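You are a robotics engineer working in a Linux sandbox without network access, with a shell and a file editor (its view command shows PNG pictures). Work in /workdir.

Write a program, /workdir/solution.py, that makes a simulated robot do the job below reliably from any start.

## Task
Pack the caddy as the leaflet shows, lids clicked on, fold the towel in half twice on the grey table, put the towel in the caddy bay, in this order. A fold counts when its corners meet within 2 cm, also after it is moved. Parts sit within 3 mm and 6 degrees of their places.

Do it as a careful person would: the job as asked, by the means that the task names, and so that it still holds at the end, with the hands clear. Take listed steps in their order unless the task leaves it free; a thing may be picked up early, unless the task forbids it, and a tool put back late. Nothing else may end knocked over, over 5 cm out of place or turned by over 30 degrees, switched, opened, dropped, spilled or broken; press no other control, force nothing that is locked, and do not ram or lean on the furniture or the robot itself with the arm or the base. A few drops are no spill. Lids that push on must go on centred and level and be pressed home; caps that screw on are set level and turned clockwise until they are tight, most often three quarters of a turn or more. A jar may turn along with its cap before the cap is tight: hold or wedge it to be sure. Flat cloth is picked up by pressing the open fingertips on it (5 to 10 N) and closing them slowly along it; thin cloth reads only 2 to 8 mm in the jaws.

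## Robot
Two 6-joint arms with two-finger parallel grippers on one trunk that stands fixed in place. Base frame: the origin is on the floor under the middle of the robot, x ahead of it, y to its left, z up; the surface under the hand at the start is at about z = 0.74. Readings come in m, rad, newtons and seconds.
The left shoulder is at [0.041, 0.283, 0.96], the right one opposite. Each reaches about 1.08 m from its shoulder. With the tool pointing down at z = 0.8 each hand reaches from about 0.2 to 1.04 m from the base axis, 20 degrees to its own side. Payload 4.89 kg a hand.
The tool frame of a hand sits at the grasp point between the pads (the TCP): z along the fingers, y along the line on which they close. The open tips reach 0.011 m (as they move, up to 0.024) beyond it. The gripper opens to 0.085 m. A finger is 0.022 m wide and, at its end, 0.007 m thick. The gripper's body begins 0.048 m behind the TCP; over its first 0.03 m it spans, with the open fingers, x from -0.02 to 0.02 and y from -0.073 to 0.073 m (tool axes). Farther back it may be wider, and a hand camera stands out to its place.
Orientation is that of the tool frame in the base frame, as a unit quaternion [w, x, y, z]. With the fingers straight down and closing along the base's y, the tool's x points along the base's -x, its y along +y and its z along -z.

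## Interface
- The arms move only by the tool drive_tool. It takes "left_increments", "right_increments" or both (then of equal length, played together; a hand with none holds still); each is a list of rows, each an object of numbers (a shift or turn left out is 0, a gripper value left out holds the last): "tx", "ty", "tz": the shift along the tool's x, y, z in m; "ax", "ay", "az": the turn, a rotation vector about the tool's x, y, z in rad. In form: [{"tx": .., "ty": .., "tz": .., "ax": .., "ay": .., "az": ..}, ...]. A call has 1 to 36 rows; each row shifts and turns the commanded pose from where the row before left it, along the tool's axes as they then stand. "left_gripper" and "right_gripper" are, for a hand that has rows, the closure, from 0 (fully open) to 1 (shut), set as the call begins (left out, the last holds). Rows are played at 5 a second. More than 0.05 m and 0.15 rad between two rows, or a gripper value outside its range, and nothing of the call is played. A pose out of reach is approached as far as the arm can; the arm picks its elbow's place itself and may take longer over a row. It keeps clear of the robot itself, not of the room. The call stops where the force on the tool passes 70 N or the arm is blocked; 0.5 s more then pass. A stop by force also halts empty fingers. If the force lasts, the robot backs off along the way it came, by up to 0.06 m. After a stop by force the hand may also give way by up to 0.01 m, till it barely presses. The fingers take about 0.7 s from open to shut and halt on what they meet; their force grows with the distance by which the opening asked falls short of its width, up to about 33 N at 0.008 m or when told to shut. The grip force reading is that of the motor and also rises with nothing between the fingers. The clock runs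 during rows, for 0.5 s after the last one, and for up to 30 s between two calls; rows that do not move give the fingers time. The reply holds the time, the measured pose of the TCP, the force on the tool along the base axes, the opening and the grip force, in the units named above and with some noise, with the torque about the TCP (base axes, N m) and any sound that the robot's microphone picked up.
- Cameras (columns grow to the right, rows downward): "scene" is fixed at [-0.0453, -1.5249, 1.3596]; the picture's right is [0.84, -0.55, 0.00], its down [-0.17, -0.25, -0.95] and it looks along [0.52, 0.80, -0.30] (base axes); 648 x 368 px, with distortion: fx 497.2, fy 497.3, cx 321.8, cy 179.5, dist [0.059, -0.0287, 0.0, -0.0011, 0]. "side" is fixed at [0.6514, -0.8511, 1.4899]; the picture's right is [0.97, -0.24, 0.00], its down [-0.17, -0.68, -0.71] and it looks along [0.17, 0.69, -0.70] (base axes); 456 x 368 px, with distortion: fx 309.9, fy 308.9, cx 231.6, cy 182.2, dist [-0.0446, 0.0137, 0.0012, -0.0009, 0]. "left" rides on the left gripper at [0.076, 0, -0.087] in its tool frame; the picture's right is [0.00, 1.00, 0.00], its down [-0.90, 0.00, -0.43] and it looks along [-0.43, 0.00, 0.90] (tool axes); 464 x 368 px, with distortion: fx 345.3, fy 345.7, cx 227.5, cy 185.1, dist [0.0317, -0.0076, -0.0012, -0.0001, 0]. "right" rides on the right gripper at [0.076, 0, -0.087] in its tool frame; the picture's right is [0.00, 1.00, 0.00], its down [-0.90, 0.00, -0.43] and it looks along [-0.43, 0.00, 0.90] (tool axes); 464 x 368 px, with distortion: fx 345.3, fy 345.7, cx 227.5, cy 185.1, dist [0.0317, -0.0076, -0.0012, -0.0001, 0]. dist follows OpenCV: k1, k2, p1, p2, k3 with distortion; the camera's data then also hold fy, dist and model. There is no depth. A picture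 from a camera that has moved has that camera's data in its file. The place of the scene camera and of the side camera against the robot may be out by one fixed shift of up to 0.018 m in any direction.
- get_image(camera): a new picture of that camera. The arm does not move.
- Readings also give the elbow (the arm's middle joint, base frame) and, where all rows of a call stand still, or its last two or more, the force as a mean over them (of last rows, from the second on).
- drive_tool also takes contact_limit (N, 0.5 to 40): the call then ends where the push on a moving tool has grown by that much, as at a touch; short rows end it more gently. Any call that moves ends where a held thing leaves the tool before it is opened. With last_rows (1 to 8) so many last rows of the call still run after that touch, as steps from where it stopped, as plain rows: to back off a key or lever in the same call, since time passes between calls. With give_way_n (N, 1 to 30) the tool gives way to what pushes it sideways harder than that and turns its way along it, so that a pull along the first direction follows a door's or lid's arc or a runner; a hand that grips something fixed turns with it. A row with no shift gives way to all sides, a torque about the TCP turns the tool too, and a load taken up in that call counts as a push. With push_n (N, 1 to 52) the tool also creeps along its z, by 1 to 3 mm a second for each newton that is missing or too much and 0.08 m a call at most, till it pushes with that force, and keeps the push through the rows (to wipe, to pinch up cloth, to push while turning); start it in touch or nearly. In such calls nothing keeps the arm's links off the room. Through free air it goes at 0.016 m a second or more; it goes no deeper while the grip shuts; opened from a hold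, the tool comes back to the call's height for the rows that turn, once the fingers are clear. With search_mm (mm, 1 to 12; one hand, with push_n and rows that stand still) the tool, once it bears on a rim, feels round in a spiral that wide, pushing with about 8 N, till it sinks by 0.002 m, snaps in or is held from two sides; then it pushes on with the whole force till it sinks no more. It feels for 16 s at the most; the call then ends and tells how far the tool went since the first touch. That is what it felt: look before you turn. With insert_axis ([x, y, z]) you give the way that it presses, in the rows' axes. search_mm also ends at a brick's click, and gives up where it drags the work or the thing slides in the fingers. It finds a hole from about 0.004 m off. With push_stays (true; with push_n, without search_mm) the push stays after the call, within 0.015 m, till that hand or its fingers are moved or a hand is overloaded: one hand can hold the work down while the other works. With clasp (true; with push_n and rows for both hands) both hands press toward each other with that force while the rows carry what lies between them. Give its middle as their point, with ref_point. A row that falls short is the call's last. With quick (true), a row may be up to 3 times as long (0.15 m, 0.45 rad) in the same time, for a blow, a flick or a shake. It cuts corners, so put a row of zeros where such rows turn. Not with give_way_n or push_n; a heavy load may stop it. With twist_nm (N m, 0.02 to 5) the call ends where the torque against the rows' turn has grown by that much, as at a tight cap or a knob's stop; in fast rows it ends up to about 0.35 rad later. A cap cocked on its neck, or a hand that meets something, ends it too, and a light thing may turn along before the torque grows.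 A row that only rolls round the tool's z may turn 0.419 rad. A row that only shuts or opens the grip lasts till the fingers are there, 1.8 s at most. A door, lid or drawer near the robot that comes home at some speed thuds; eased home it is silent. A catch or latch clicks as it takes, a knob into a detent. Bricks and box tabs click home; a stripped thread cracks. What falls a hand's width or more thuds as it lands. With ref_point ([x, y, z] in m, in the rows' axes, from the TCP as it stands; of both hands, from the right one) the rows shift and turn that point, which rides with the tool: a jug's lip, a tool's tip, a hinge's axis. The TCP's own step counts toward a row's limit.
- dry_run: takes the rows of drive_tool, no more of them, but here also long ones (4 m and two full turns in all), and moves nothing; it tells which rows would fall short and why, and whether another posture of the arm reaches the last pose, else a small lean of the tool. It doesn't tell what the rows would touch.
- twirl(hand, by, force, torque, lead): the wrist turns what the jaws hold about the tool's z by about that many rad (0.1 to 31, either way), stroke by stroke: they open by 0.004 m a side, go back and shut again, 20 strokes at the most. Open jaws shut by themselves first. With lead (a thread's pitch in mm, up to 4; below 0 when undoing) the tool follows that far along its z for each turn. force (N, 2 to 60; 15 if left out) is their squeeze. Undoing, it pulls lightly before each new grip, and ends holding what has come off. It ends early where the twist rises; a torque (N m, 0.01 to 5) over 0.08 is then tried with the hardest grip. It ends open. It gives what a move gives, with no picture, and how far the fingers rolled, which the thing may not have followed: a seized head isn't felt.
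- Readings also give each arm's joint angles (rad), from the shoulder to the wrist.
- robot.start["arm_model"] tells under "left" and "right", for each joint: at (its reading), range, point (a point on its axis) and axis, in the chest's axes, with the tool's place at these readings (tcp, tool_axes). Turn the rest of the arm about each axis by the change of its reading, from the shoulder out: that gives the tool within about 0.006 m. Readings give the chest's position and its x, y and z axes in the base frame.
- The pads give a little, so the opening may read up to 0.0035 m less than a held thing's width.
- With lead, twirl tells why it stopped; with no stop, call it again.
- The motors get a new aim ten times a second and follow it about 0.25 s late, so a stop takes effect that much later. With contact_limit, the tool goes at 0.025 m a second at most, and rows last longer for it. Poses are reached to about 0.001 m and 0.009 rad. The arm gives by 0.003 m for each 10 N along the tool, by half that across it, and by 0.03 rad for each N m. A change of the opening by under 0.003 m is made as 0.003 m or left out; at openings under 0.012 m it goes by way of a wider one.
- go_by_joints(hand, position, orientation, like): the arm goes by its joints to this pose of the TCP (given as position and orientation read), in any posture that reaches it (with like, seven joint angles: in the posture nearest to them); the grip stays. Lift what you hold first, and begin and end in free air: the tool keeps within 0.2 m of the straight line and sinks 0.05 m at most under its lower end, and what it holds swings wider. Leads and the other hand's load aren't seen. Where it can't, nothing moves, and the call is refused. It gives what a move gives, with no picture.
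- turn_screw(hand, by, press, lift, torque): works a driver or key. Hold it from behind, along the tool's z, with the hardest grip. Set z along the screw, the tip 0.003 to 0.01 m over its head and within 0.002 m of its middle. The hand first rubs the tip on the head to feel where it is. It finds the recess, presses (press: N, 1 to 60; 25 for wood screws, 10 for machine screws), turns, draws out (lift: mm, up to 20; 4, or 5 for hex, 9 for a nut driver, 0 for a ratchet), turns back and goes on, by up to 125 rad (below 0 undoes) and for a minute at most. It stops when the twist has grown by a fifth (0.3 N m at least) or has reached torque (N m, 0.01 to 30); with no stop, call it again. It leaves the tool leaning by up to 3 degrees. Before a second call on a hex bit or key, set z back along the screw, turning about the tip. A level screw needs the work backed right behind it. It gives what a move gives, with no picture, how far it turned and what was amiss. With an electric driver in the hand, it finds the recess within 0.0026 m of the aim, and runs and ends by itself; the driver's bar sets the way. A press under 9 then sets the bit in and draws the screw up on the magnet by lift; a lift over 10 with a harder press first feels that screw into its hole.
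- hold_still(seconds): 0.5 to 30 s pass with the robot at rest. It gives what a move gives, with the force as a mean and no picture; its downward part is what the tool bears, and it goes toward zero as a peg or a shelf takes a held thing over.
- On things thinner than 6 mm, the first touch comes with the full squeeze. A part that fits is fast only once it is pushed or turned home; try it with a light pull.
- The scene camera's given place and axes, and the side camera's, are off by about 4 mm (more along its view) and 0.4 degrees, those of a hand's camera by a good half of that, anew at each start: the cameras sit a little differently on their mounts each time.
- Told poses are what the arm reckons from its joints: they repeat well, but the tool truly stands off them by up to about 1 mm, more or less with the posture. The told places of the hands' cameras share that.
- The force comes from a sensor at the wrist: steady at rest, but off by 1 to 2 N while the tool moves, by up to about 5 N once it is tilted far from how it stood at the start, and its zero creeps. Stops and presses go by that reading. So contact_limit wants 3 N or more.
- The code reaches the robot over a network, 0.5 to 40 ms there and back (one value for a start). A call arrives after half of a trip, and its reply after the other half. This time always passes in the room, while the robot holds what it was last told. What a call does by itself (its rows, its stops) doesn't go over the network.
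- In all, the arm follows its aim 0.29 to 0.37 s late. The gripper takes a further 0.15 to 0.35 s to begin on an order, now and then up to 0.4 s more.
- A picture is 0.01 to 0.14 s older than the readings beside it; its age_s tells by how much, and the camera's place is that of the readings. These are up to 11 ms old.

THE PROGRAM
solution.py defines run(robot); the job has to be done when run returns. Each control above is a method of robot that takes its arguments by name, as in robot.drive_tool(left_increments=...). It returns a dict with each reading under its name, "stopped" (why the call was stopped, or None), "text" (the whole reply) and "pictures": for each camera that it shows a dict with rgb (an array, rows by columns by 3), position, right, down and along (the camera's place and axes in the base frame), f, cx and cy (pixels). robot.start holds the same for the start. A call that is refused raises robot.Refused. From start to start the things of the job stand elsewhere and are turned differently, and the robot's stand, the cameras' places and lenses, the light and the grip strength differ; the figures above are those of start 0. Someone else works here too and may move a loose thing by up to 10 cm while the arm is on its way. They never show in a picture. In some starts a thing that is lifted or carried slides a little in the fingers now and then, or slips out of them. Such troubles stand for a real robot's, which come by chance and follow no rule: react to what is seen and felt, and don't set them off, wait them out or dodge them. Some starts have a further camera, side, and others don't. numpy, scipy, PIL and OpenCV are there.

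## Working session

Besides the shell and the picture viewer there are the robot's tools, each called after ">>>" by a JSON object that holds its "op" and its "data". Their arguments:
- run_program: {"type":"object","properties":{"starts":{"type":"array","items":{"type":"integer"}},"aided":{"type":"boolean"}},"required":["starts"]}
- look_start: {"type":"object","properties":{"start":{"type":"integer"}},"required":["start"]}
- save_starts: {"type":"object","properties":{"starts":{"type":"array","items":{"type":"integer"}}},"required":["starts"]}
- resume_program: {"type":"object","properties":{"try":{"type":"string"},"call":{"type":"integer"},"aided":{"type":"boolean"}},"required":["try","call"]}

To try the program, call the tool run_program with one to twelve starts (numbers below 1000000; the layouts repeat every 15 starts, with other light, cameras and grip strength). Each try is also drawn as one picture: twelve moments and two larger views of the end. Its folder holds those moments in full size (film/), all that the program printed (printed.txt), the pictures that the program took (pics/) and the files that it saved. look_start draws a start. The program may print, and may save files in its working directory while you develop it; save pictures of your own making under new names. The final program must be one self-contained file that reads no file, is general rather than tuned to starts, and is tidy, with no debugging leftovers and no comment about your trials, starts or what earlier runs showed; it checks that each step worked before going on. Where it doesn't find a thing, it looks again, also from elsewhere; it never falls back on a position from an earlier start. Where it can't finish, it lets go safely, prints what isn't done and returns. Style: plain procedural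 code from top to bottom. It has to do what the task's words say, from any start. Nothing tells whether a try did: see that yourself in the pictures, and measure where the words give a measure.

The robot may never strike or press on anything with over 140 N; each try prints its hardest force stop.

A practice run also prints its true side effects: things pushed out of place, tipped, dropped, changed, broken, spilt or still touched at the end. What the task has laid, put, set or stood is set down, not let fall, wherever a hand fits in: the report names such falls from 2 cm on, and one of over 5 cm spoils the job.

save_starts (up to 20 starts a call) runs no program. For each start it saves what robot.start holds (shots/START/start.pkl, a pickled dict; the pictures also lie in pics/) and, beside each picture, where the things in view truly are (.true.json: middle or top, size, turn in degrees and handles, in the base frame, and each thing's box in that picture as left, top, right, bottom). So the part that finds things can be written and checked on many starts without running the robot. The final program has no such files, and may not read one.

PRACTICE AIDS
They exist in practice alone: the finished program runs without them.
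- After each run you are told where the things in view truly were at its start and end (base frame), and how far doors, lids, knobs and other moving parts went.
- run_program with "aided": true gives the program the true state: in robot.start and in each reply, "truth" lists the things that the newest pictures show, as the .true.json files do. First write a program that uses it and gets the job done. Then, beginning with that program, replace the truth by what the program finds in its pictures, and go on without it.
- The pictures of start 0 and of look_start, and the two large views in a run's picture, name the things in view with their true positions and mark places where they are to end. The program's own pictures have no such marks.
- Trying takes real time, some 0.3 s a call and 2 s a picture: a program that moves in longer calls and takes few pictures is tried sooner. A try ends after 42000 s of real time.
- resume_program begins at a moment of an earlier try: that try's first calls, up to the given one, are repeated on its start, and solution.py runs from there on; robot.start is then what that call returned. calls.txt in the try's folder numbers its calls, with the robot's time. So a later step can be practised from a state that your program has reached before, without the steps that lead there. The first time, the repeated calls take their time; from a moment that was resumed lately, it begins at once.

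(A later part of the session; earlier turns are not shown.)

```bash
cd /workdir && cat src/d2_rescue.py src/d3_steps.py src/z_run.py src/dev.py && cat t_f.py cases.py off.py
```

```text
# ---------------------------------------------------------------- finding what has fallen
# A lie is a 4 x 4 matrix that takes a thing's own frame, about its middle and with z up, to the base frame.

def lie_of(turns, middles):
    lies = np.zeros((*np.shape(middles)[:-1], 4, 4))
    lies[..., :3, :3], lies[..., :3, 3], lies[..., 3, 3] = turns, middles, 1.0
    return lies


def lying_points(lie, points):
    return points @ lie[:3, :3].T + lie[:3, 3]


def corners_of(kind):
    """The corners of a thing's convex hull in its own frame."""
    if kind == "divider":
        half = [(0.0315, -0.038), (0.0315, 0.018), (0.0157, 0.038)]
        return np.array([(side * x, y, z) for x, z in half for side in (-1, 1) for y in (-0.0015, 0.0015)])
    if kind == "stopwatch":
        half = [(0.032, 0.013), (0.027, 0.0205), (0.008, 0.0245), (-0.027, 0.0175), (-0.032, 0.011)]
        return np.array([(x, side * y, z) for x, y in half for side in (-1, 1) for z in (-0.009, 0.009)])
    profile = [(0.028, -0.068), (0.028, 0.042), (NECK / 2, 0.07)] if kind == "bottle" else [(0.0235, -0.008), (0.0235, 0.008)]
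    return np.array([(*(radius * heading(k * np.pi / 8)), z) for radius, z in profile for k in range(16)])


def ridges_of(kind):
    """Points along the edges of a thing's hull, each with the normals of the two faces that meet there."""
    hull, ridges = ConvexHull(corners_of(kind)), []
    spacing = np.ptp(hull.points, axis=0).max() / 6
    for face, (corners, neighbours) in enumerate(zip(hull.simplices, hull.neighbors)):
        for k, other in enumerate(neighbours):
            normals = hull.equations[[face, other], :3]
            if face < other and normals[0] @ normals[1] < 0.999:
                a, b = hull.points[np.delete(corners, k)]
                count = int(length(b - a) / spacing + 0.6)
                ridges += [(a + (b - a) * (step + 0.5) / count, *normals) for step in range(count)]
    return np.moveaxis(np.array(ridges), 1, 0)


def looks_like(view, thing):
    """The masks of what surely has a thing's colour, and of what may have it."""
    if thing[1] in COLOURS:
        return painted(view, thing[1]), painted(view, thing[1], True)
    _, saturation, value = cv2.split(view["hsv"])
    plain = (saturation < 0.25) & (view["clear"] > 0)
    light = value / np.percentile(value[plain], 60)
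    if thing == DIVIDER:
        return plain & (light > 1.2), plain & (light > 0.45)
    return plain & (light < 0.6), (light < 0.92) & (painted(view, "blue") == 0)


def outline_match(views, ridges, lies, blur):
    """For each lie, the share of the outline that has the thing's colour inside and another one outside."""
    points, *normals = ridges
    scores, counts = np.zeros((2, len(lies)))
    for view in views:
        eyes = ((camera(view)[0] - lies[:, :3, 3])[:, None] @ lies[:, :3, :3])[:, 0]
        first, second = (eyes @ normal.T - (points * normal).sum(1) for normal in normals)
        which, ridge = np.nonzero(first * second < 0)
        outward = unit(normals[0][ridge] * np.abs(second[which, ridge, None]) + normals[1][ridge] * np.abs(first[which, ridge, None]))
        sides = []
        for way in (-blur, blur):
            spots = np.einsum("nij,nj->ni", lies[which, :3, :3], points[ridge] + way * outward) + lies[which, :3, 3]
            columns, rows = np.clip(project(view, spots) + 0.5, 0, np.subtract(view["size"], 1)).astype(int).T
            sides.append(view["looks"][rows, columns])
        inner, outer = sides
        match = inner[:, 3] * np.maximum(np.tanh(length(inner[:, :3] - outer[:, :3]) / 0.3) * (1 - 0.3 * outer[:, 3]), 0.1)
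        shown = inner[:, 4] * outer[:, 4]
        scores += np.bincount(which, match * shown + 0.03 * (1 - shown), len(lies))
        counts += np.bincount(which, shown + 0.1 * (1 - shown), len(lies))
    return scores / counts


def likely_middles(views, thing, count, random):
    """Points over the table, drawn where the views agree on a thing's colour and nothing known stands."""
    grid = table_grid(0.008).reshape(-1, 2)
    blocks = obstacles(thing)
    tops = np.where(beside(blocks, grid) < 0.003, blocks[:, 6], TABLE).max(1)
    points = np.concatenate([np.c_[grid, np.full(len(grid), z)][(z > tops - 0.02) & (grid[:, 0] > state["edge"])]
                             for z in TABLE + np.arange(0.002, 0.18, 0.01)])
    points = points[~under_leaflet(points[:, :2])]
    votes, shown = np.zeros((2, len(points)))
    for view in views:
        columns, rows = np.clip(project(view, points), 0, np.subtract(view["size"], 1)).astype(int).T
        near = disc_mean(looks_like(view, thing)[0], 12)
        votes += (np.minimum(3 * near, 0.8 + 0.2 * near) * view["clear"])[rows, columns]
        shown += view["clear"][rows, columns]
    weights = (votes / (shown + 0.7)) ** 12 + 1e-30
    return random.choice(points, count, p=weights / weights.sum())


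def best_lie(views, thing):
    """Search for the lie whose outline fits the views best; gives it and how well it fits."""
    random, ridges = np.random.default_rng(0), ridges_of(thing[0])
    for view in views:
        colours = np.log(cv2.GaussianBlur(view["rgb"], (0, 0), 0.8) + 8)
        view["looks"] = np.dstack([colours, looks_like(view, thing)[1], view["clear"]]).astype(np.float32)
    known = [(*place[:2], CADDY_FLOOR + DIVIDER_HEIGHT / 2) for place in state["racked"] + filled_slots()]

    def scores_of(lies, blur):
        free = np.all(length(lies[:, None, :3, 3] - np.reshape(known, (-1, 3))) > 0.016, axis=1)
        free &= (lies[:, 2, :3] @ corners_of(thing[0]).T).min(1) + lies[:, 2, 3] > TABLE - 0.002 - blur
        return free * np.concatenate([outline_match(views, ridges, part, blur) for part in np.array_split(lies, len(lies) // 1000 + 1)])

    middles = likely_middles(views, thing, 30000, random)
    lies = lie_of(Rotation.from_quat(random.normal(size=(len(middles), 4))).as_matrix(), middles)
    scores = scores_of(lies, 0.007)
    for count, blur in ((400, 0.006), (150, 0.0045), (60, 0.003), (20, 0.002), (6, 0.0015), (3, 0.0012)):
        lies = lies[np.argsort(-scores)[:count]]
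        tries = max(10, 1200 // count)
        for _ in range(5):
            trials = np.repeat(lies, tries, 0)
            sizes = blur * (np.arange(len(trials)) % tries > 0)[:, None] * random.uniform(0.2, 1.0, (len(trials), 1))
            turns, shifts = random.normal(size=(2, len(trials), 3)) * sizes
            trials = lie_of(Rotation.from_rotvec(35 * turns).as_matrix() @ trials[:, :3, :3], trials[:, :3, 3] + shifts)
            table = scores_of(trials, blur).reshape(count, tries)
            lies, scores = trials[np.arange(count) * tries + table.argmax(1)], table.max(1)
    return right_side_up(views, thing, lies[np.argmax(scores)]), scores.max()


def right_side_up(views, thing, lie):
    """Tell the faces of a lid or the stopwatch apart by the spout or the display, which break its colour."""
    if thing[0] not in ("lid", "stopwatch"):
        return lie
    mark = [(0.0, 0.0, 0.011)] if thing[0] == "lid" else [(DISPLAY_X + x, y, 0.01) for x in (-0.006, 0.006) for y in (-0.01, 0.0, 0.01)]

    def signs(lie):
        facing = [view for view in views if unit(camera(view)[0] - lie[:3, 3]) @ lie[:3, 2] > 0.2]
        return sum(0.6 - sample(looks_like(view, thing)[1], project(view, lying_points(lie, np.array(mark)))).mean()
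                   for view in facing)

    return max(lie, lie @ np.diag([1.0, -1.0, -1.0, 1.0]), key=signs)
# ---------------------------------------------------------------- packing

def stow_next(kind, step):
    wanted = [(kind, colour) for colour in COLOURS if (kind, colour) not in state["stowed"]
              and (kind == "bottle" or ("bottle", colour) in state["stowed"])]
    if wanted:
        seen = locate(wanted)
        if not seen:
            raise Trouble(f"can't find a {kind}")
        step(min(seen, key=lambda thing: plan_grasp(thing)[0])[1])


def let_go():
    """Put whatever a hand holds down in a safe place."""
    try:
        if state["held"] and state["held"]["thing"] == DIVIDER:
            groove = state["held"]["groove"]
            move("right", at_height(pose_of("right"), holding_divider(groove, 0.088)[2]),
                 within_reach("right", holding_divider(groove, 0.088), 0.004), step=0.025)
            lower_divider(groove, RACK_TOP)
        elif state["held"]:
            put_down()
    except Trouble:
        if state["held"]:
            feel(state["held"]["hand"], at_height(pose_of(state["held"]["hand"]), TABLE + 0.02), 4.0)
            release()


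def attempt(step, *arguments, tries=5):
    for _ in range(tries):
        try:
            return step(*arguments)
        except Trouble as trouble:
            print("Trying again:", trouble)
            let_go()
            travel("left", overview_pose("left"))
            refind_caddy()
    raise Trouble("gave up after several tries")


def pack():
    move_hands({hand: [at_height(pose_of(hand), 1.1), overview_pose(hand)] for hand in HANDS},
               openings={hand: FULL_OPENING for hand in HANDS})
    state["caddy"] = search_for("caddy", find_caddy)
    attempt(calibrate)
    behind = pose_at((*placed(state["caddy"], (0.12, 0.02)), 1.05), 0.0, 15 * DEGREE)
    state["rack"] = search_for("rack", find_rack, [behind])
    reading_pose = pose_at((*placed(state["rack"], (-0.08, -0.06)), 1.03), 0.0, 30 * DEGREE)
    state["order"] = search_for("plan on the leaflet", read_leaflet,
                                [reading_pose, shifted(reading_pose, (0.04, -0.06, 0.0))])
    for y in (-PITCH, 0.0, PITCH):
        attempt(insert_divider, y)
    for _ in COLOURS:
        attempt(stow_next, "bottle", stow_bottle)
    for _ in COLOURS:
        attempt(stow_next, "lid", click_lid)
    attempt(centre_bottles)
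    attempt(stow_watch)


def run(robot):
    state.clear()
    state.update(robot=robot, reply=robot.start, heard="", white={}, mount={hand: np.zeros(6) for hand in HANDS},
                 loose={}, stowed=set(), mouth={}, towel=[], held=None, pinching=set())
    try:
        pack()
        do_towel()
    except Trouble as trouble:
        print("Not done:", trouble)


# ======== development only
import pickle as _pk, time as _time, sys as _sys, builtins as _bi
np.set_printoptions(precision=4, suppress=True, linewidth=200)
_LOG=open('log.txt','w'); _N=[0,0]
def print(*a):
    t=state.get('reply',{}).get('t',0)
    s=' '.join(('%.4f'%x if isinstance(x,(float,np.floating)) else str(x)) for x in a).replace('np.float64','').replace('np.float32','')
    _LOG.write('[%6.1f c%d] %s\n'%(t,_N[1],s)); _LOG.flush()
    if s.startswith('Not done'): _bi.print(s)
note=print
def _stack(): 
    f=_sys._getframe(2); o=[]
    while f and f.f_code.co_name!='run':
        if f.f_code.co_name not in('w','attempt','move_hands','follow','drive','<lambda>','stow_next','pack'): o.append(f.f_code.co_name)
        f=f.f_back
    return '<'.join(o[:4])
class _R:
    def __init__(s,r): s.r=r; s.start=r.start; s.Refused=r.Refused
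    def drive_tool(s,**k):
        _N[1]+=1; r=s.r.drive_tool(**k)
        ex=[l for l in r['text'].split('\n') if not l.startswith(('left','right','chest','t:'))]
        ex=[l[:260] for l in ex if 'changed by as much as was asked' not in l]
        if ex: state['reply']=r; print('   !',_stack(),ex)
        return r
    def get_image(s,camera):
        _N[1]+=1; r=s.r.get_image(camera=camera); _N[0]+=1
        tag=_stack().split('<'); tag=tag[1] if tag[0]=='look' and len(tag)>1 else tag[0]
        st={k:v for k,v in state.items() if k not in('robot','reply')}
        _pk.dump((r['pictures'][camera],r.get('truth'),{k:v for k,v in state['reply'].items() if k not in('pictures','truth')},st),open('%03d_%s_%s.pkl'%(_N[1],camera,tag),'wb'))
        state['truth']=r.get('truth')
        return r
    def __getattr__(s,n): return getattr(s.r,n)
def _trace(n,show=True):
    f=globals()[n]
    def w(*a,**k):
        r=f(*a,**k)
        print(n,*[x for x in a if isinstance(x,(str,tuple,float))],'->',r if show else '')
        return r
    w.__name__=n; globals()[n]=w
for _n in ('find_caddy','find_rack','find_dividers','read_leaflet','pick','sight'): _trace(_n)
_cal=calibrate
def calibrate():
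    _cal(); print('calibrated',state['caddy'],state['mount']['right']*1000,'edge',state['edge'])
_run=run
_pack=pack
def pack():
    tr=state['robot'].start.get('truth') or []
    for t in tr:
        if t['name']=='caddy bay': state['bay0']=np.array(t['top'][:2])
        if t['name']=='towel': state['tw']=t
    _pack(); print('PACKED')
def run(robot):
    t=_time.time()
    try: _run(_R(robot))
    except Exception:
        import traceback; print(traceback.format_exc()); raise
    finally: print('wall',_time.time()-t)
_att=attempt
def attempt(step,*a,**k):
    try: return _att(step,*a,tries=3)
    except Trouble as t: print('GAVE UP',t)
BAYS=[[0.73,-0.37],[0.73,-0.416],[0.737,-0.403],[0.735,-0.448],[0.736,-0.449],[0.741,-0.31],[0.74,-0.318],[0.741,-0.36],[0.726,-0.389],[0.716,-0.497],[0.731,-0.341],[0.743,-0.307],[0.724,-0.372],[0.732,-0.45],[0.723,-0.309]]
def peek(tag,own=()):
    if 'truth' not in state['robot'].start: return
    idle=[h for h in HANDS if tips_of(h)[0]<0.6 and tips_of(h)[2]>0.95 and h not in state['pinching']]
    t=[]
    for cam in list(own)+idle[:1]+['scene']:
        _N[1]+=1; r=state['robot'].r.get_image(camera=cam)
        cv2.imwrite('%03d_%s_%s.png'%(_N[1],cam,tag.replace(' ','')),r['pictures'][cam]['rgb'][:,:,::-1] if cam=='scene' else r['pictures'][cam]['rgb'][::-1,::-1,::-1])
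        t=[x for x in r['truth'] if x['name']=='towel']
        if t and (cam not in own or idle==[] and cam=='x' or cam==own[-1] and tag!='clasped'): break
    if t:
        c=np.array(t[0]['own_corners']); d=np.round(1000*length(c[:,None]-c)[np.triu_indices(4,1)]).astype(int)
        print('PEEK',tag,np.round(1000*(c-[0,0,TABLE])).astype(int).tolist(),'d',d.tolist(),'open',t[0]['lies_open'],'top',round(1000*(t[0]['top_z']-TABLE)),'tips',[np.round(1000*(tips_of(h)-[0,0,TABLE])).astype(int).tolist() for h in HANDS if h in state['pinching']])
    else: print('PEEK',tag,'not seen')

_drv=drive
CAP=[1500]
def drive(*a,**k):
    if state['reply'].get('t',0)>CAP[0]: print('CAP reached'); raise SystemExit
    return _drv(*a,**k)
_dt=do_towel
def do_towel():
    CAP[0]=state['reply']['t']+440
    try: _dt()
    except SystemExit: pass
exec(open('off.py').read())
import time
from cases import cases
def load(fs):
    V=[lv(f) for f in fs]; truth=V[-1][1]; state.setdefault('racked',[])
    T={tuple(t['centre']):t for _,tt in V for t in tt or []}.values()
    if state['case'][0]!=DIVIDER: state['racked']=[np.array([*t['centre'][:2],0]) for t in T if 'divider' in t['name'] and t['centre'][0]>.92 and t['tilt']<10]
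    return [v for v,_ in V]
rows=[]
if __name__=='__main__':
  for k,c in cases().items():
    if k[1][0]!=sys.argv[1] or len(sys.argv)>2 and k[0] not in sys.argv[2].split(','): continue
    out=''
    for st in('coarse','close'):
        V=load(c[st]); t=time.time(); lie,sc=best_lie(V,k[1]); up=np.degrees(np.arccos(lie[2,2]))
        cen=lie[:3,3]+(0.0085*lie[:3,2] if k[1][0]=='lid' else 0)
        out+=' | %s %.2f err %s tilt %d (%d) %ds'%(st,sc,np.round(1000*(cen-c['truth']['centre'])).astype(int),up,c['truth']['tilt'],time.time()-t)
    print(k[0],k[1][1],out,flush=True); pickle.dump(lie,open('v/lie_%s_%s.pkl'%(k[0],k[1][0]),'wb'))
    r=[]
    for v in V:
        p=project(v,c['truth']['centre']).round().astype(int); h={'divider':85,'bottle':120}.get(k[1][0],60); im=img(v,2)
        dots(im,project(v,lying_points(lie,corners_of(k[1][0]))),r=2)
        im=np.pad(im,((400,400),(400,400),(0,0)))[2*(p[1]-h)+400:2*(p[1]+h)+400,2*(p[0]-h)+400:2*(p[0]+h)+400]
        r.append(cv2.resize(im[::-1,::-1],(170,170),interpolation=cv2.INTER_AREA))
    rows.append(np.hstack(r)); cv2.putText(rows[-1],k[0],(2,16),0,.6,(0,255,255),2)
  if len(rows)%2: rows.append(rows[0]*0)
  cv2.imwrite('v/%s.png'%sys.argv[1],np.vstack([np.hstack(rows[i:i+2]) for i in range(0,len(rows),2)]))
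import glob,pickle
def cases():
    C={}
    for f in sorted(glob.glob('/workdir/runs/017_start*/*_right_c[lo][oa]*.pkl')):
        st=pickle.load(open(f,'rb'))[3]; k=(f.split('/')[-2][-2:],st['case'][0],tuple(st['case'][1]['centre']))
        C.setdefault(k,{'coarse':[],'close':[],'truth':st['case'][1]})[f.split('_')[-1][:-4]].append(f)
    return C
import pickle,cv2,numpy as np,glob,sys
np.set_printoptions(precision=4,suppress=True,linewidth=200)
exec(open('/workdir/final.py').read())
from mont import mont
def lv(f):
    pic,truth,reply,st=pickle.load(open(f,'rb'))
    state.clear(); state.update(st); state['reply']=reply
    hand=f.split('/')[-1].split('_')[1]
    return make_view(pic,hand,pose_of(hand),float(reading(hand,'opening'))),truth
def img(view,k=2):
    im=np.clip(view['rgb'][:,:,::-1],0,255).astype(np.uint8)
    return cv2.resize(im,None,fx=k,fy=k,interpolation=cv2.INTER_CUBIC)
def dots(im,px,col=(0,255,255),k=2,r=1):
    for p in np.reshape(px,(-1,2)):
        if np.isfinite(p).all() and np.abs(p).max()<5000: cv2.circle(im,tuple(np.round(((p+.5)*k-.5)*8).astype(int)),r*8,col,-1,shift=3)
def tr(truth,name): return [t for t in truth if name in t['name']]
note=peek=lambda *a:None
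```

```bash
cd /workdir && cat src/e_towel.py
```

```text
# ---------------------------------------------------------------- handling cloth

def cloth_pose(hand, point, height, yaw, lean=(0.0, 0.0), opening=0.004):
    """The pose with the fingertips at a height over a table point, leaning outward as far as the reach needs."""
    pose = np.array([*point[:2], TABLE + height, *lean, yaw])
    outward = unit(pose[:2] - PAN_AXIS[hand][:2])
    for _ in range(50):
        if spare_reach(hand, backed(pose, tip_reach(opening))) >= 0.012:
            break
        pose[3:5] += DEGREE * outward
    return within_reach(hand, backed(pose, tip_reach(opening)), 0.008)


def level_pose(point, height, roll, opening):
    """The nearly level pose, one finger over the other, with the lower fingertip at a height over a table point."""
    middle = np.array([*point, TABLE + height]) + opening / 2 * np.array([np.cos(LEVEL), 0.0, np.sin(LEVEL)])
    return backed(np.array([*middle, LEVEL, 0.0, roll]), tip_reach(opening))


def holding_hem(hem, roll, layers=0, opening=AJAR):
    """The pose of a hand that has the towel's hem between its fingers, over so many layers of cloth."""
    return level_pose(hem + (HEM_DEPTH, 0.0), 0.0105 + layers * LAYER, roll, opening)


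def over(hand, height):
    """The hand's pose with the fingertips at least this high."""
    return cloth_pose(hand, tips_of(hand), max(height, tips_of(hand)[2] - TABLE), pose_of(hand)[5])


def stand_by(hand):
    """Where a hand waits while the other works on the towel."""
    return pose_at((0.47, state["middle"] + 0.05 + SIDE[hand] * 0.4, 1.02), -SIDE[hand] * 55 * DEGREE, 20 * DEGREE)


def alone(hand, *poses, opening=FULL_OPENING):
    """Bring one empty hand through poses over the towel while the other stands by."""
    other = HANDS[hand == "left"]
    move_hands({hand: [over(hand, 0.2), *poses], other: [over(other, 0.2)] + [stand_by(other)] * len(poses)},
               openings={hand: opening, other: FULL_OPENING}, rest=1)


def survey(hand, point, height):
    """The towel's outline, seen by one hand from over a point."""
    alone(hand, cloth_pose(hand, np.array(point), height, 0.0))
    return towel_outline(look(hand))


def edge_near(hand, point, way, aside):
    """Where the hand's camera sees the towel's edge stand out farthest against a direction, near a point."""
    points, seen = towel_outline(look(hand))
    ahead, across = relative((*point, bearing(way)), points).T
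    near = seen & (np.abs(ahead) < 0.045) & (np.abs(across) < aside)
    if not near.any():
        raise Trouble("the towel isn't where it was seen")
    return points[near & (ahead < ahead[near].min() + 0.0015)].mean(0)


def pinch(hand, point, way, about, bite, aside=0.03):
    """Pinch the towel at a point of its edge: one finger holds it down while the other sweeps the edge up against it.

    The way leads into the cloth, and the hand's yaw stays near the one given.
    """
    opening, yaw = bite + 0.016, about + wrapped(bearing(way) - np.pi / 2 - about, np.pi)
    move(hand, over(hand, 0.13), cloth_pose(hand, point, 0.13, yaw), opening=FULL_OPENING, rest=1)
    edge = edge_near(hand, point, way, aside)
    note("close look", (edge - point) * 1000)

    def jaws(width, height, tilt=0.0):
        return cloth_pose(hand, edge + (bite - width / 2 * np.cos(tilt)) * way, height - width / 2 * np.sin(tilt),
                          yaw, tilt * way, width)

    move(hand, jaws(opening, 0.05), jaws(opening, 0.034), jaws(opening, 0.018), opening=opening)
    feel(hand, jaws(opening, -0.001), 6.0, 0.003)
    thick = tips_of(hand)[2] - TABLE
    note("pressed", thick, reading(hand, "force"))
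    for width in np.linspace(opening, 0.0, 5)[int(thick < 0.0045):]:
        tilt = np.arcsin(np.clip((thick - 0.002) / (width + 0.007), 0.0, 0.4))
        follow({hand: [jaws(width, thick, tilt)]}, rest=1, push_n=7, openings={hand: width})
    state["pinching"].add(hand)
    peek("pinched")
    check_grips()


def take_hem(hems, rolls, opening):
    """Grip the towel by its faces where its hem overhangs the table: the lower finger goes under it and lifts it."""
    edge, paths = state["edge"] - 0.005, {}
    for hand, (x, y) in hems.items():
        stops = ((x - 0.04, 0.03), (x - 0.035, -0.034), (edge, -0.034))
        paths[hand] = [over(hand, 0.12), cloth_pose(hand, (edge - 0.02, y), 0.14, rolls[hand], (LEVEL / 2, 0.0)),
                       *(level_pose((ahead, y), height, rolls[hand], opening) for ahead, height in stops)]
    move_hands(paths, openings=dict.fromkeys(hems, opening), step=0.03, rest=1)
    peek("under")
    move_hands({hand: [level_pose((edge, hem[1]), 0.0105, rolls[hand], opening),
                       holding_hem(hem, rolls[hand], opening=opening)] for hand, hem in hems.items()}, step=0.012)
    wait(hems, 1, AJAR)
    move_hands({hand: [holding_hem(hem, rolls[hand])] for hand, hem in hems.items()})
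    wait(hems, 1, 0.0)
    state["pinching"] |= set(hems)
    peek("clasped", list(hems))
    check_grips()


def leave_hem(hands):
    state["pinching"] -= set(hands)
    wait(hands, 1, AJAR)
    peek("opened")
    move_hands({hand: [shifted(pose_of(hand), (-0.055, 0.0, 0.0))] for hand in hands}, step=0.014)


def crimp(hand, tilt):
    """Bend the held hem up and back again, so that its layers take the same set."""
    held, tips = pose_of(hand), tips_of(hand)
    poses = [cloth_pose(hand, tips, 0.016, held[5], (lean, 0.0)) for lean in ((LEVEL + tilt) / 2, tilt)]
    haul({hand: poses}, 0.02, 2)
    peek("crimp")
    haul({hand: [poses[0], held]}, 0.02)


def check_grips():
    note("holding", [(hand, reading(hand, "opening"), reading(hand, "force")) for hand in state["pinching"]])
    if any(reading(hand, "opening") < 0.001 for hand in state["pinching"]):
        raise Trouble("the towel isn't in the fingers")


def haul(paths, step=0.04, rest=0):
    """Move the hands that hold the towel."""
    if not follow(paths, step=step, rest=rest):
        raise Trouble("the towel slipped or caught: " + state["reply"]["stopped"])
    check_grips()


def unpinch(hands, away=(0.0, 0.0, 0.03), opening=0.05):
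    state["pinching"] -= set(hands)
    wait(hands, 1, opening)
    move_hands({hand: [shifted(pose_of(hand), away)] for hand in hands}, step=0.015)


def lay_off():
    """Lay the towel on the table from whichever hand still holds it."""
    holding = [hand for hand in HANDS if hand in state["pinching"] and reading(hand, "opening") > 0.001]
    state["pinching"] = set()
    wait([hand for hand in HANDS if hand not in holding[:1]], 1, 0.05)
    for hand in holding[:1]:
        other, y = HANDS[hand == "left"], state["middle"]
        move(other, over(other, 0.2), stand_by(other))
        move(hand, over(hand, 0.5), cloth_pose(hand, (0.76, y - 0.04), 0.5, 0.0),
             cloth_pose(hand, (0.76, y + 0.22), 0.03, 0.0))
        unpinch([hand])


def abreast(span, y, yaws, stops):
    """Paths for both hands side by side; each stop is an x, a height and a tilt away from the robot."""
    return {hand: [cloth_pose(hand, (x, y + SIDE[hand] * span / 2), height, yaw * DEGREE, (tilt * DEGREE, 0.0))
                   for x, height, tilt in stops] for hand, yaw in zip(HANDS, yaws)}


def drape(span, drop, y, yaws, hems, height):
    """Holding two corners a span apart, let the towel hang before the table, then draw it out over the edge.

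    The hems are the x at which its lower end is to lie, on the left and on the right.
    """
    haul({hand: [over(hand, 0.12)] for hand in HANDS})
    edge, top = state["edge"], max(drop + 0.03, 0.34)
    haul(abreast(span, y, yaws, [(edge + 0.05, top, 0), (edge - 0.08, top, 0), (edge - 0.08, drop - 0.1, 0)]), rest=1)
    peek("hang2")
    haul({hand: abreast(span, y, yaws, [(edge + 0.1, drop / 2.5, 0), (hem + drop - 0.05, height + 0.02, 0),
                                        (hem + drop, height, 0)])[hand] for hand, hem in zip(HANDS, hems)}, 0.035)
    peek("draped")


# ---------------------------------------------------------------- spreading the towel

def pull_out(points):
    """Lift the towel out of the caddy by its middle and lay it on the table."""
    caddy = state["caddy"]
    spot = placed(caddy, np.clip(relative(caddy, points.mean(0)), (-0.05, -0.085), (0.02, 0.085)))
    alone("right", *(cloth_pose("right", spot, height, caddy[2]) for height in (0.25, 0.08)), opening=0.06)
    feel("right", cloth_pose("right", spot, 0.004, caddy[2], opening=0.06), 6.0)
    for width in (0.04, 0.02, 0.0):
        wait(["right"], 2, width, push_n=7)
    state["pinching"].add("right")
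    haul({"right": [over("right", 0.08), cloth_pose("right", spot - (0.04, 0.0), 0.5, 0.0)]}, 0.02)
    lay_off()


def inward(points, tip):
    """The way into the cloth from a corner of its outline."""
    return unit(unit(points[np.abs(length(points - tip) - 0.03) < 0.005] - tip).mean(0))


def flaw(corner):
    """How unlike a flat corner of the towel a corner of its outline is."""
    return abs(corner["angle"] - 88 * DEGREE) / 3 + 150 * corner["crooked"] + 10 * (corner["tip"][0] < state["edge"] + 0.008)


def trail():
    """Let the towel hang from the left hand and draw it out along the table; gives its outline and its trailing end."""
    y, here = state["middle"] + 0.06, tips_of("left")
    move("right", stand_by("right"))
    haul({"left": [over("left", 0.06), cloth_pose("left", (0.72, here[1] - 0.08), DIAGONAL + 0.01, 0.0),
                   cloth_pose("left", (0.7, y - 0.18), DIAGONAL + 0.01, 0.0)]}, rest=3)
    haul({"left": [cloth_pose("left", (0.7, y - 0.16), DIAGONAL - 0.05, 0.0), cloth_pose("left", (0.72, y - 0.07), DIAGONAL - 0.08, 0.0),
                   cloth_pose("left", (0.8, y + 0.25), 0.11, 0.0), cloth_pose("left", (0.82, y + 0.32), 0.04, 0.0)]})
    move("right", cloth_pose("right", (0.66, y - 0.07), 0.28, 0.0), rest=1)
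    points, seen = towel_outline(look("right"))
    peek("trailed")
    return points, points[np.argmax(length(points - tips_of("left")[:2]) * seen)]


def lay_triangle(points, tip):
    """With the trailing end in the right hand, drape the towel over its diagonal.

    Gives its outline then, and the corners that lie clear on the robot's side of the diagonal, from the left hand on.
    """
    span = DIAGONAL - 2 * BITE - 0.018
    pinch("right", tip, inward(points, tip), 30 * DEGREE, BITE)
    drape(span, 0.21, state["middle"] + span / 2 - 0.11, (-30, 30), [state["edge"] + 0.05] * 2, 0.012)
    unpinch(["right"])
    held = tips_of("left")
    haul({"left": [cloth_pose("left", held, 0.02, 0.0, (0.0, -20 * DEGREE))],
          "right": [cloth_pose("right", (0.66, held[1] - 0.24), 0.28, 0.0)]}, rest=1)
    wait(["right"], 1, FULL_OPENING)
    points, seen = towel_outline(look("right"))
    note("triangle corners", [(corner["tip"], length(corner["tip"] - held[:2]), round(corner["angle"] / DEGREE), round(flaw(corner), 2)) for corner in towel_corners(points, seen)])
    tips = [corner["tip"] for corner in towel_corners(points, seen) if flaw(corner) < 0.4
            and abs(corner["angle"] - np.pi / 2) < 12 * DEGREE and corner["tip"][0] < held[0] - 0.1]
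    return points, sorted(tips, key=lambda tip: length(tip - held[:2]))


def spread(points, seen, setbacks):
    """Find two corners across the towel, from them the two of a short side, and lay it out by those."""
    corners = sorted(towel_corners(points, seen), key=flaw)
    note("heap corners", [(corner["tip"], round(corner["angle"] / DEGREE), round(flaw(corner), 2)) for corner in corners])
    tip = corners[setbacks // 2 % len(corners)]["tip"] if corners else points[np.argmax(points[:, 1])]
    for _ in range(4):
        pinch("left", tip, inward(points, tip), 45 * DEGREE, BITE)
        points, tip = trail()
        note("trail length", length(tip - tips_of("left")[:2]), tip)
        if length(tip - tips_of("left")[:2]) > DIAGONAL - BITE - 0.04:
            points, tips = lay_triangle(points, tip)
            if tips:
                tip = tips[0]
                if 0.19 < length(tip - tips_of("left")[:2]) < 0.27:
                    break
            else:
                points, tip = trail()
        unpinch(["left"])
        move("right", stand_by("right"))
    else:
        raise Trouble("can't make out a short side of the towel")
    beneath = length(tip - tips_of("left")[:2]) < (0.224, 0.232, 0.215)[setbacks % 3]
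    note("beneath", beneath, length(tip - tips_of("left")[:2]))
    inset, hem = BITE / np.sqrt(2), state["edge"] - OVERHANG - 0.002
    pinch("right", tip, inward(points, tip), 60 * DEGREE, BITE)
    drape(TOWEL_WIDTH - 2 * inset - 0.006, TOWEL_LENGTH - inset, state["middle"], (-60 if beneath else 60, 70),
          (hem - 0.014, hem), 0.012)
    unpinch(HANDS)


# ---------------------------------------------------------------- folding

def lies_open(points, seen):
    """Whether the towel lies spread out, with a short side along the table's edge."""
    left, right = (points[np.argmax(points @ (-1, SIDE[hand]))] for hand in HANDS)
    area = cv2.contourArea(points.astype(np.float32)) / (TOWEL_LENGTH * TOWEL_WIDTH)
    note("near corners", left, right, length(left - right), "area", area)
    off = np.abs((left + right) / 2 - (state["edge"] - OVERHANG, state["middle"]))
    return (area > 0.72 and abs(length(left - right) - TOWEL_WIDTH + 0.01) < 0.03 and abs(left[0] - right[0]) < 0.045
            and np.all(off < (0.06, 0.05)))


def nudge(hand, corner, by):
    """Slide a corner of the towel away from the robot, or toward it, with a fingertip."""
    spot = np.array([max(state["edge"] + 0.02 + max(-by, 0.0), corner[0] + 0.02), corner[1] - SIDE[hand] * 0.03])
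    alone(hand, *(cloth_pose(hand, spot, height, 0.0) for height in (0.06, 0.03, 0.014)), opening=0.0)
    feel(hand, cloth_pose(hand, spot, -0.001, 0.0), 4.0)
    follow({hand: [shifted(pose_of(hand), (by, 0.0, 0.0))]}, step=0.006, push_n=5)


def overhanging_corners():
    """See to it that the near hem of the open towel hangs a little over the table's edge; gives its corners.

    It is seen aslant from the front, so that a hem that droops looks as long as it is.
    """
    for _ in range(4):
        outline = survey("right", (state["edge"] - 0.08, state["middle"] + 0.02), 0.22)
        corners = {hand: square_corner(*outline, (-1, SIDE[hand])) for hand in HANDS}
        note("hem corners", corners)
        peek("hem", ["right"])
        misses = {hand: state["edge"] - OVERHANG - 0.007 - corners[hand][0] for hand in HANDS}
        if max(map(abs, misses.values())) < 0.009:
            return corners
        for hand in HANDS:
            if abs(misses[hand]) > 0.006:
                nudge(hand, corners[hand], misses[hand])
    raise Trouble("the towel's hem doesn't come to lie over the table's edge")


def first_fold():
    """Take the near corners, draw the towel out by them, and bring them back over the other two."""
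    corners = overhanging_corners()
    y, edge, span = state["middle"], state["edge"], TOWEL_WIDTH - 2 * HEM_INSET
    rolls = {hand: -SIDE[hand] * np.pi / 2 for hand in HANDS}
    take_hem({hand: corners[hand] - (0.0, SIDE[hand] * HEM_INSET) for hand in HANDS}, rolls, 0.065)
    hems = np.full(2, edge - OVERHANG + 0.008)
    for _ in range(3):
        drape(span, TOWEL_LENGTH - HEM_DEPTH - 0.008, y, (-90, 90), hems, 0.035)
        haul(abreast(span, y, (-90, 90), [(edge + 0.3, 0.07, 0), (edge + 0.2, 0.125, 0), (edge + 0.125, 0.125, 0),
                                          (edge + 0.06, 0.1, 15), (edge + 0.015, 0.055, 40)]), 0.03, 1)
        left, right = lower = np.array([square_corner(*towel_outline(look(hand)), (-1, SIDE[hand])) for hand in HANDS])
        note("lower corners", lower.tolist())
        peek("back")
        misses = edge - OVERHANG - lower[:, 0]
        if np.abs(misses).max() < 0.008 and abs(left[1] - right[1] - TOWEL_WIDTH) < 0.016:
            break
        hems += np.clip(misses, -0.03, 0.03)
    else:
        raise Trouble("the towel doesn't come to lie straight")
    y = (left[1] + right[1]) / 2
    haul({hand: [holding_hem(np.array([x, y + SIDE[hand] * span / 2]), rolls[hand], 1)]
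          for hand, x in zip(HANDS, lower[:, 0])}, 0.015, 1)
    peek("over")
    leave_hem(HANDS)


def rectangle(points, seen, width):
    """The corners of the folded towel, which is to be this wide: near right, far right, far left, near left."""
    corners = np.array([square_corner(points, seen, way) for way in ((-1, -1), (1, -1), (1, 1), (-1, 1))])
    sides = length(corners - np.roll(corners, -1, 0))
    note("rectangle", sides, cv2.contourArea(points.astype(np.float32)), corners.tolist())
    if np.any(np.abs(sides - (0.213, width + 0.008, 0.213, width + 0.002)) > (0.02, 0.02, 0.02, 0.016)):
        raise Trouble("the towel's corners don't meet")
    return corners


def second_fold(corners):
    """Turn the left half of the folded towel over onto the right half, like a page."""
    near_right, far_right, far_left, near_left = corners
    leftward, away = unit(near_left - near_right), unit(far_left - near_left)
    inset, depth = V["inset2"], 0.022
    move("right", over("right", 0.3))
    take_hem({"left": near_left - inset * leftward}, {"left": np.pi / 2}, 0.07)
    if V["bend"] is not None:
        crimp("left", V["bend"] * DEGREE)
        peek("bent")
    for bite in (0.04, 0.046, 0.052):
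        pinch("right", far_left - depth * away, -leftward, 0.0, bite, 0.006)
        if reading("right", "opening") > 0.0055:
            break
        unpinch(["right"], opening=bite + 0.025)
    else:
        raise Trouble("can't pinch both layers of the towel")
    goals = {"left": holding_hem(near_right + (inset + 0.007) * leftward - 0.002 * away, -np.pi / 2, 2),
             "right": cloth_pose("right", far_right - depth * away + (bite - 0.005) * leftward, 0.024, pose_of("right")[5],
                                 15 * DEGREE * leftward)}
    paths = {}
    for hand, goal in goals.items():
        start = pose_of(hand)
        bow = np.array([-0.008 * (hand == "right"), 0.0, 0.39 * abs(goal[1] - start[1]), 0.0, 0.0, 0.0])
        paths[hand] = []
        for angle in np.linspace(0, np.pi, 13)[1:]:
            pose = start + (1 - np.cos(angle)) / 2 * (goal - start) + np.sin(angle) * bow
            pose[5] = start[5] + angle / np.pi * (goal - start)[5]
            paths[hand].append(pose)
    haul(paths, rest=1)
    peek("over")
    unpinch(["right"], (*(-0.055 * leftward), 0.02), bite + 0.01)
    move("right", over("right", 0.15))
    peek("far let go", ["right"])
    leave_hem(["left"])


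def stow_towel(corners):
    """Take the folded towel by its hem and draw it over the wall into the bay, the same side up."""
    caddy, inset = state["caddy"], V["offset"]
    take_hem({"right": corners[0] + inset * unit(corners[3] - corners[0])}, {"right": -np.pi / 2}, 0.08)
    y, lean = tips_of("right")[1], V["tilt3"] * DEGREE * heading(caddy[2] + np.pi / 2)

    def in_bay(along, height, share):
        return cloth_pose("right", placed(caddy, (TOWEL_WIDTH / 4 - 0.005 - inset, along)), height, caddy[2], share * lean)

    low = 0.02
    while clearance(obstacles(), "right", in_bay(-0.073, low, 1.0), 0.032) < 0.003:
        low += 0.002
    note("low", low)
    haul({"right": [cloth_pose("right", (state["edge"] + 0.025, y), 0.09, -np.pi / 2, (45 * DEGREE, 0.0)),
                    cloth_pose("right", (state["edge"] + 0.085, y), 0.21, -np.pi / 2),
                    in_bay(max(relative(caddy, (0.7, y))[1], 0.22), 0.22, 0.0)]}, 0.03, 1)
    stops = [(0.19, 0.2, 0.2), (0.1, 0.16, 0.6), (0.03, 0.12, 0.9), (-0.04, low + 0.025, 1.0), (-0.073, low, 1.0)]
    haul({"right": [in_bay(*stop) for stop in stops]}, 0.02, 1)
    peek("in bay")
    state["pinching"] = set()
    wait(["right"], 1, 0.032)
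    move("right", raised(backed(pose_of("right"), 0.05), 0.005), step=0.012)
    travel("right", above_caddy(), rest=1, opening=FULL_OPENING)
    points, seen = towel_outline(look("right"), TABLE + 0.015)
    peek("end", ["right"])
    across, along = relative(caddy, points).T
    rectangle(np.c_[along, -across], seen, TOWEL_WIDTH / 2)
    if np.abs(across).max() > 0.106 or np.abs(along).max() > 0.146:
        raise Trouble("the towel hangs over the bay's wall")


def towel_on_table():
    """See where the towel lies, and get it out of the caddy if it is in there; gives the y of its middle."""
    move_hands({"left": [over("left", 0.2), overview_pose("left")], "right": [over("right", 0.2), above_caddy()]},
               openings=dict.fromkeys(HANDS, FULL_OPENING), rest=1)
    points = find_towel(look("right"), 0.01)
    if points is not None and np.all(np.abs(relative(state["caddy"], points)) < (0.085, 0.13), axis=1).sum() > 15:
        pull_out(points)
        peek("pulled out")
        return state["middle"] + 0.05
    points = find_towel(look("left"), 0.01)
    if points is None:
        points = search_for("towel", lambda view: find_towel(view, 0.01))
    return points[:, 1].mean()


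V = {}


def do_towel():
    k = (int(np.argmin(length(np.array(BAYS) - state["bay0"]))) + 6) % 15
    V.update(inset2=(0.015, 0.024)[k % 2], bend=(None, 10, -20)[k % 3], offset=(0.016, 0.03)[k // 2 % 2], tilt3=40, crimp=k // 4 % 2)
    state["middle"] = y = max(0.02, placed(state["caddy"], [(-0.096, 0.1375), (0.165, 0.1375)])[:, 1].max() + 0.24)
    state["towel"] = []
    note("variant", k, V, "middle", y)
    x, setbacks = state["edge"] + 0.03, 0
    for _ in range(6):
        try:
            outline = survey("left", (x, towel_on_table()), 0.48)
            peek("survey", ["left"])
            if setbacks % 3 == 2 or not lies_open(*outline):
                spread(*outline, setbacks)
                if not lies_open(*survey("left", (x, y), 0.48)):
                    raise Trouble("the towel doesn't lie open")
            first_fold()
            corners = rectangle(*survey("right", (x, y), 0.24), TOWEL_WIDTH)
            peek("fold1", ["right"])
            second_fold(corners)
            corners = rectangle(*survey("right", (x, y - 0.07), 0.18), TOWEL_WIDTH / 2)
            peek("fold2", ["right"])
            if V["crimp"]:
                take_hem({"right": corners[0] + 0.013 * unit(corners[3] - corners[0])}, {"right": -np.pi / 2}, 0.08)
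                crimp("right", 0.0)
                leave_hem(["right"])
                corners = rectangle(*survey("right", (x, y - 0.07), 0.18), TOWEL_WIDTH / 2)
                peek("crimped", ["right"])
            stow_towel(corners)
            return
        except Trouble as trouble:
            print("Trying again:", trouble)
            setbacks += 1
            lay_off()
    raise Trouble("the towel isn't folded and in the bay")
```

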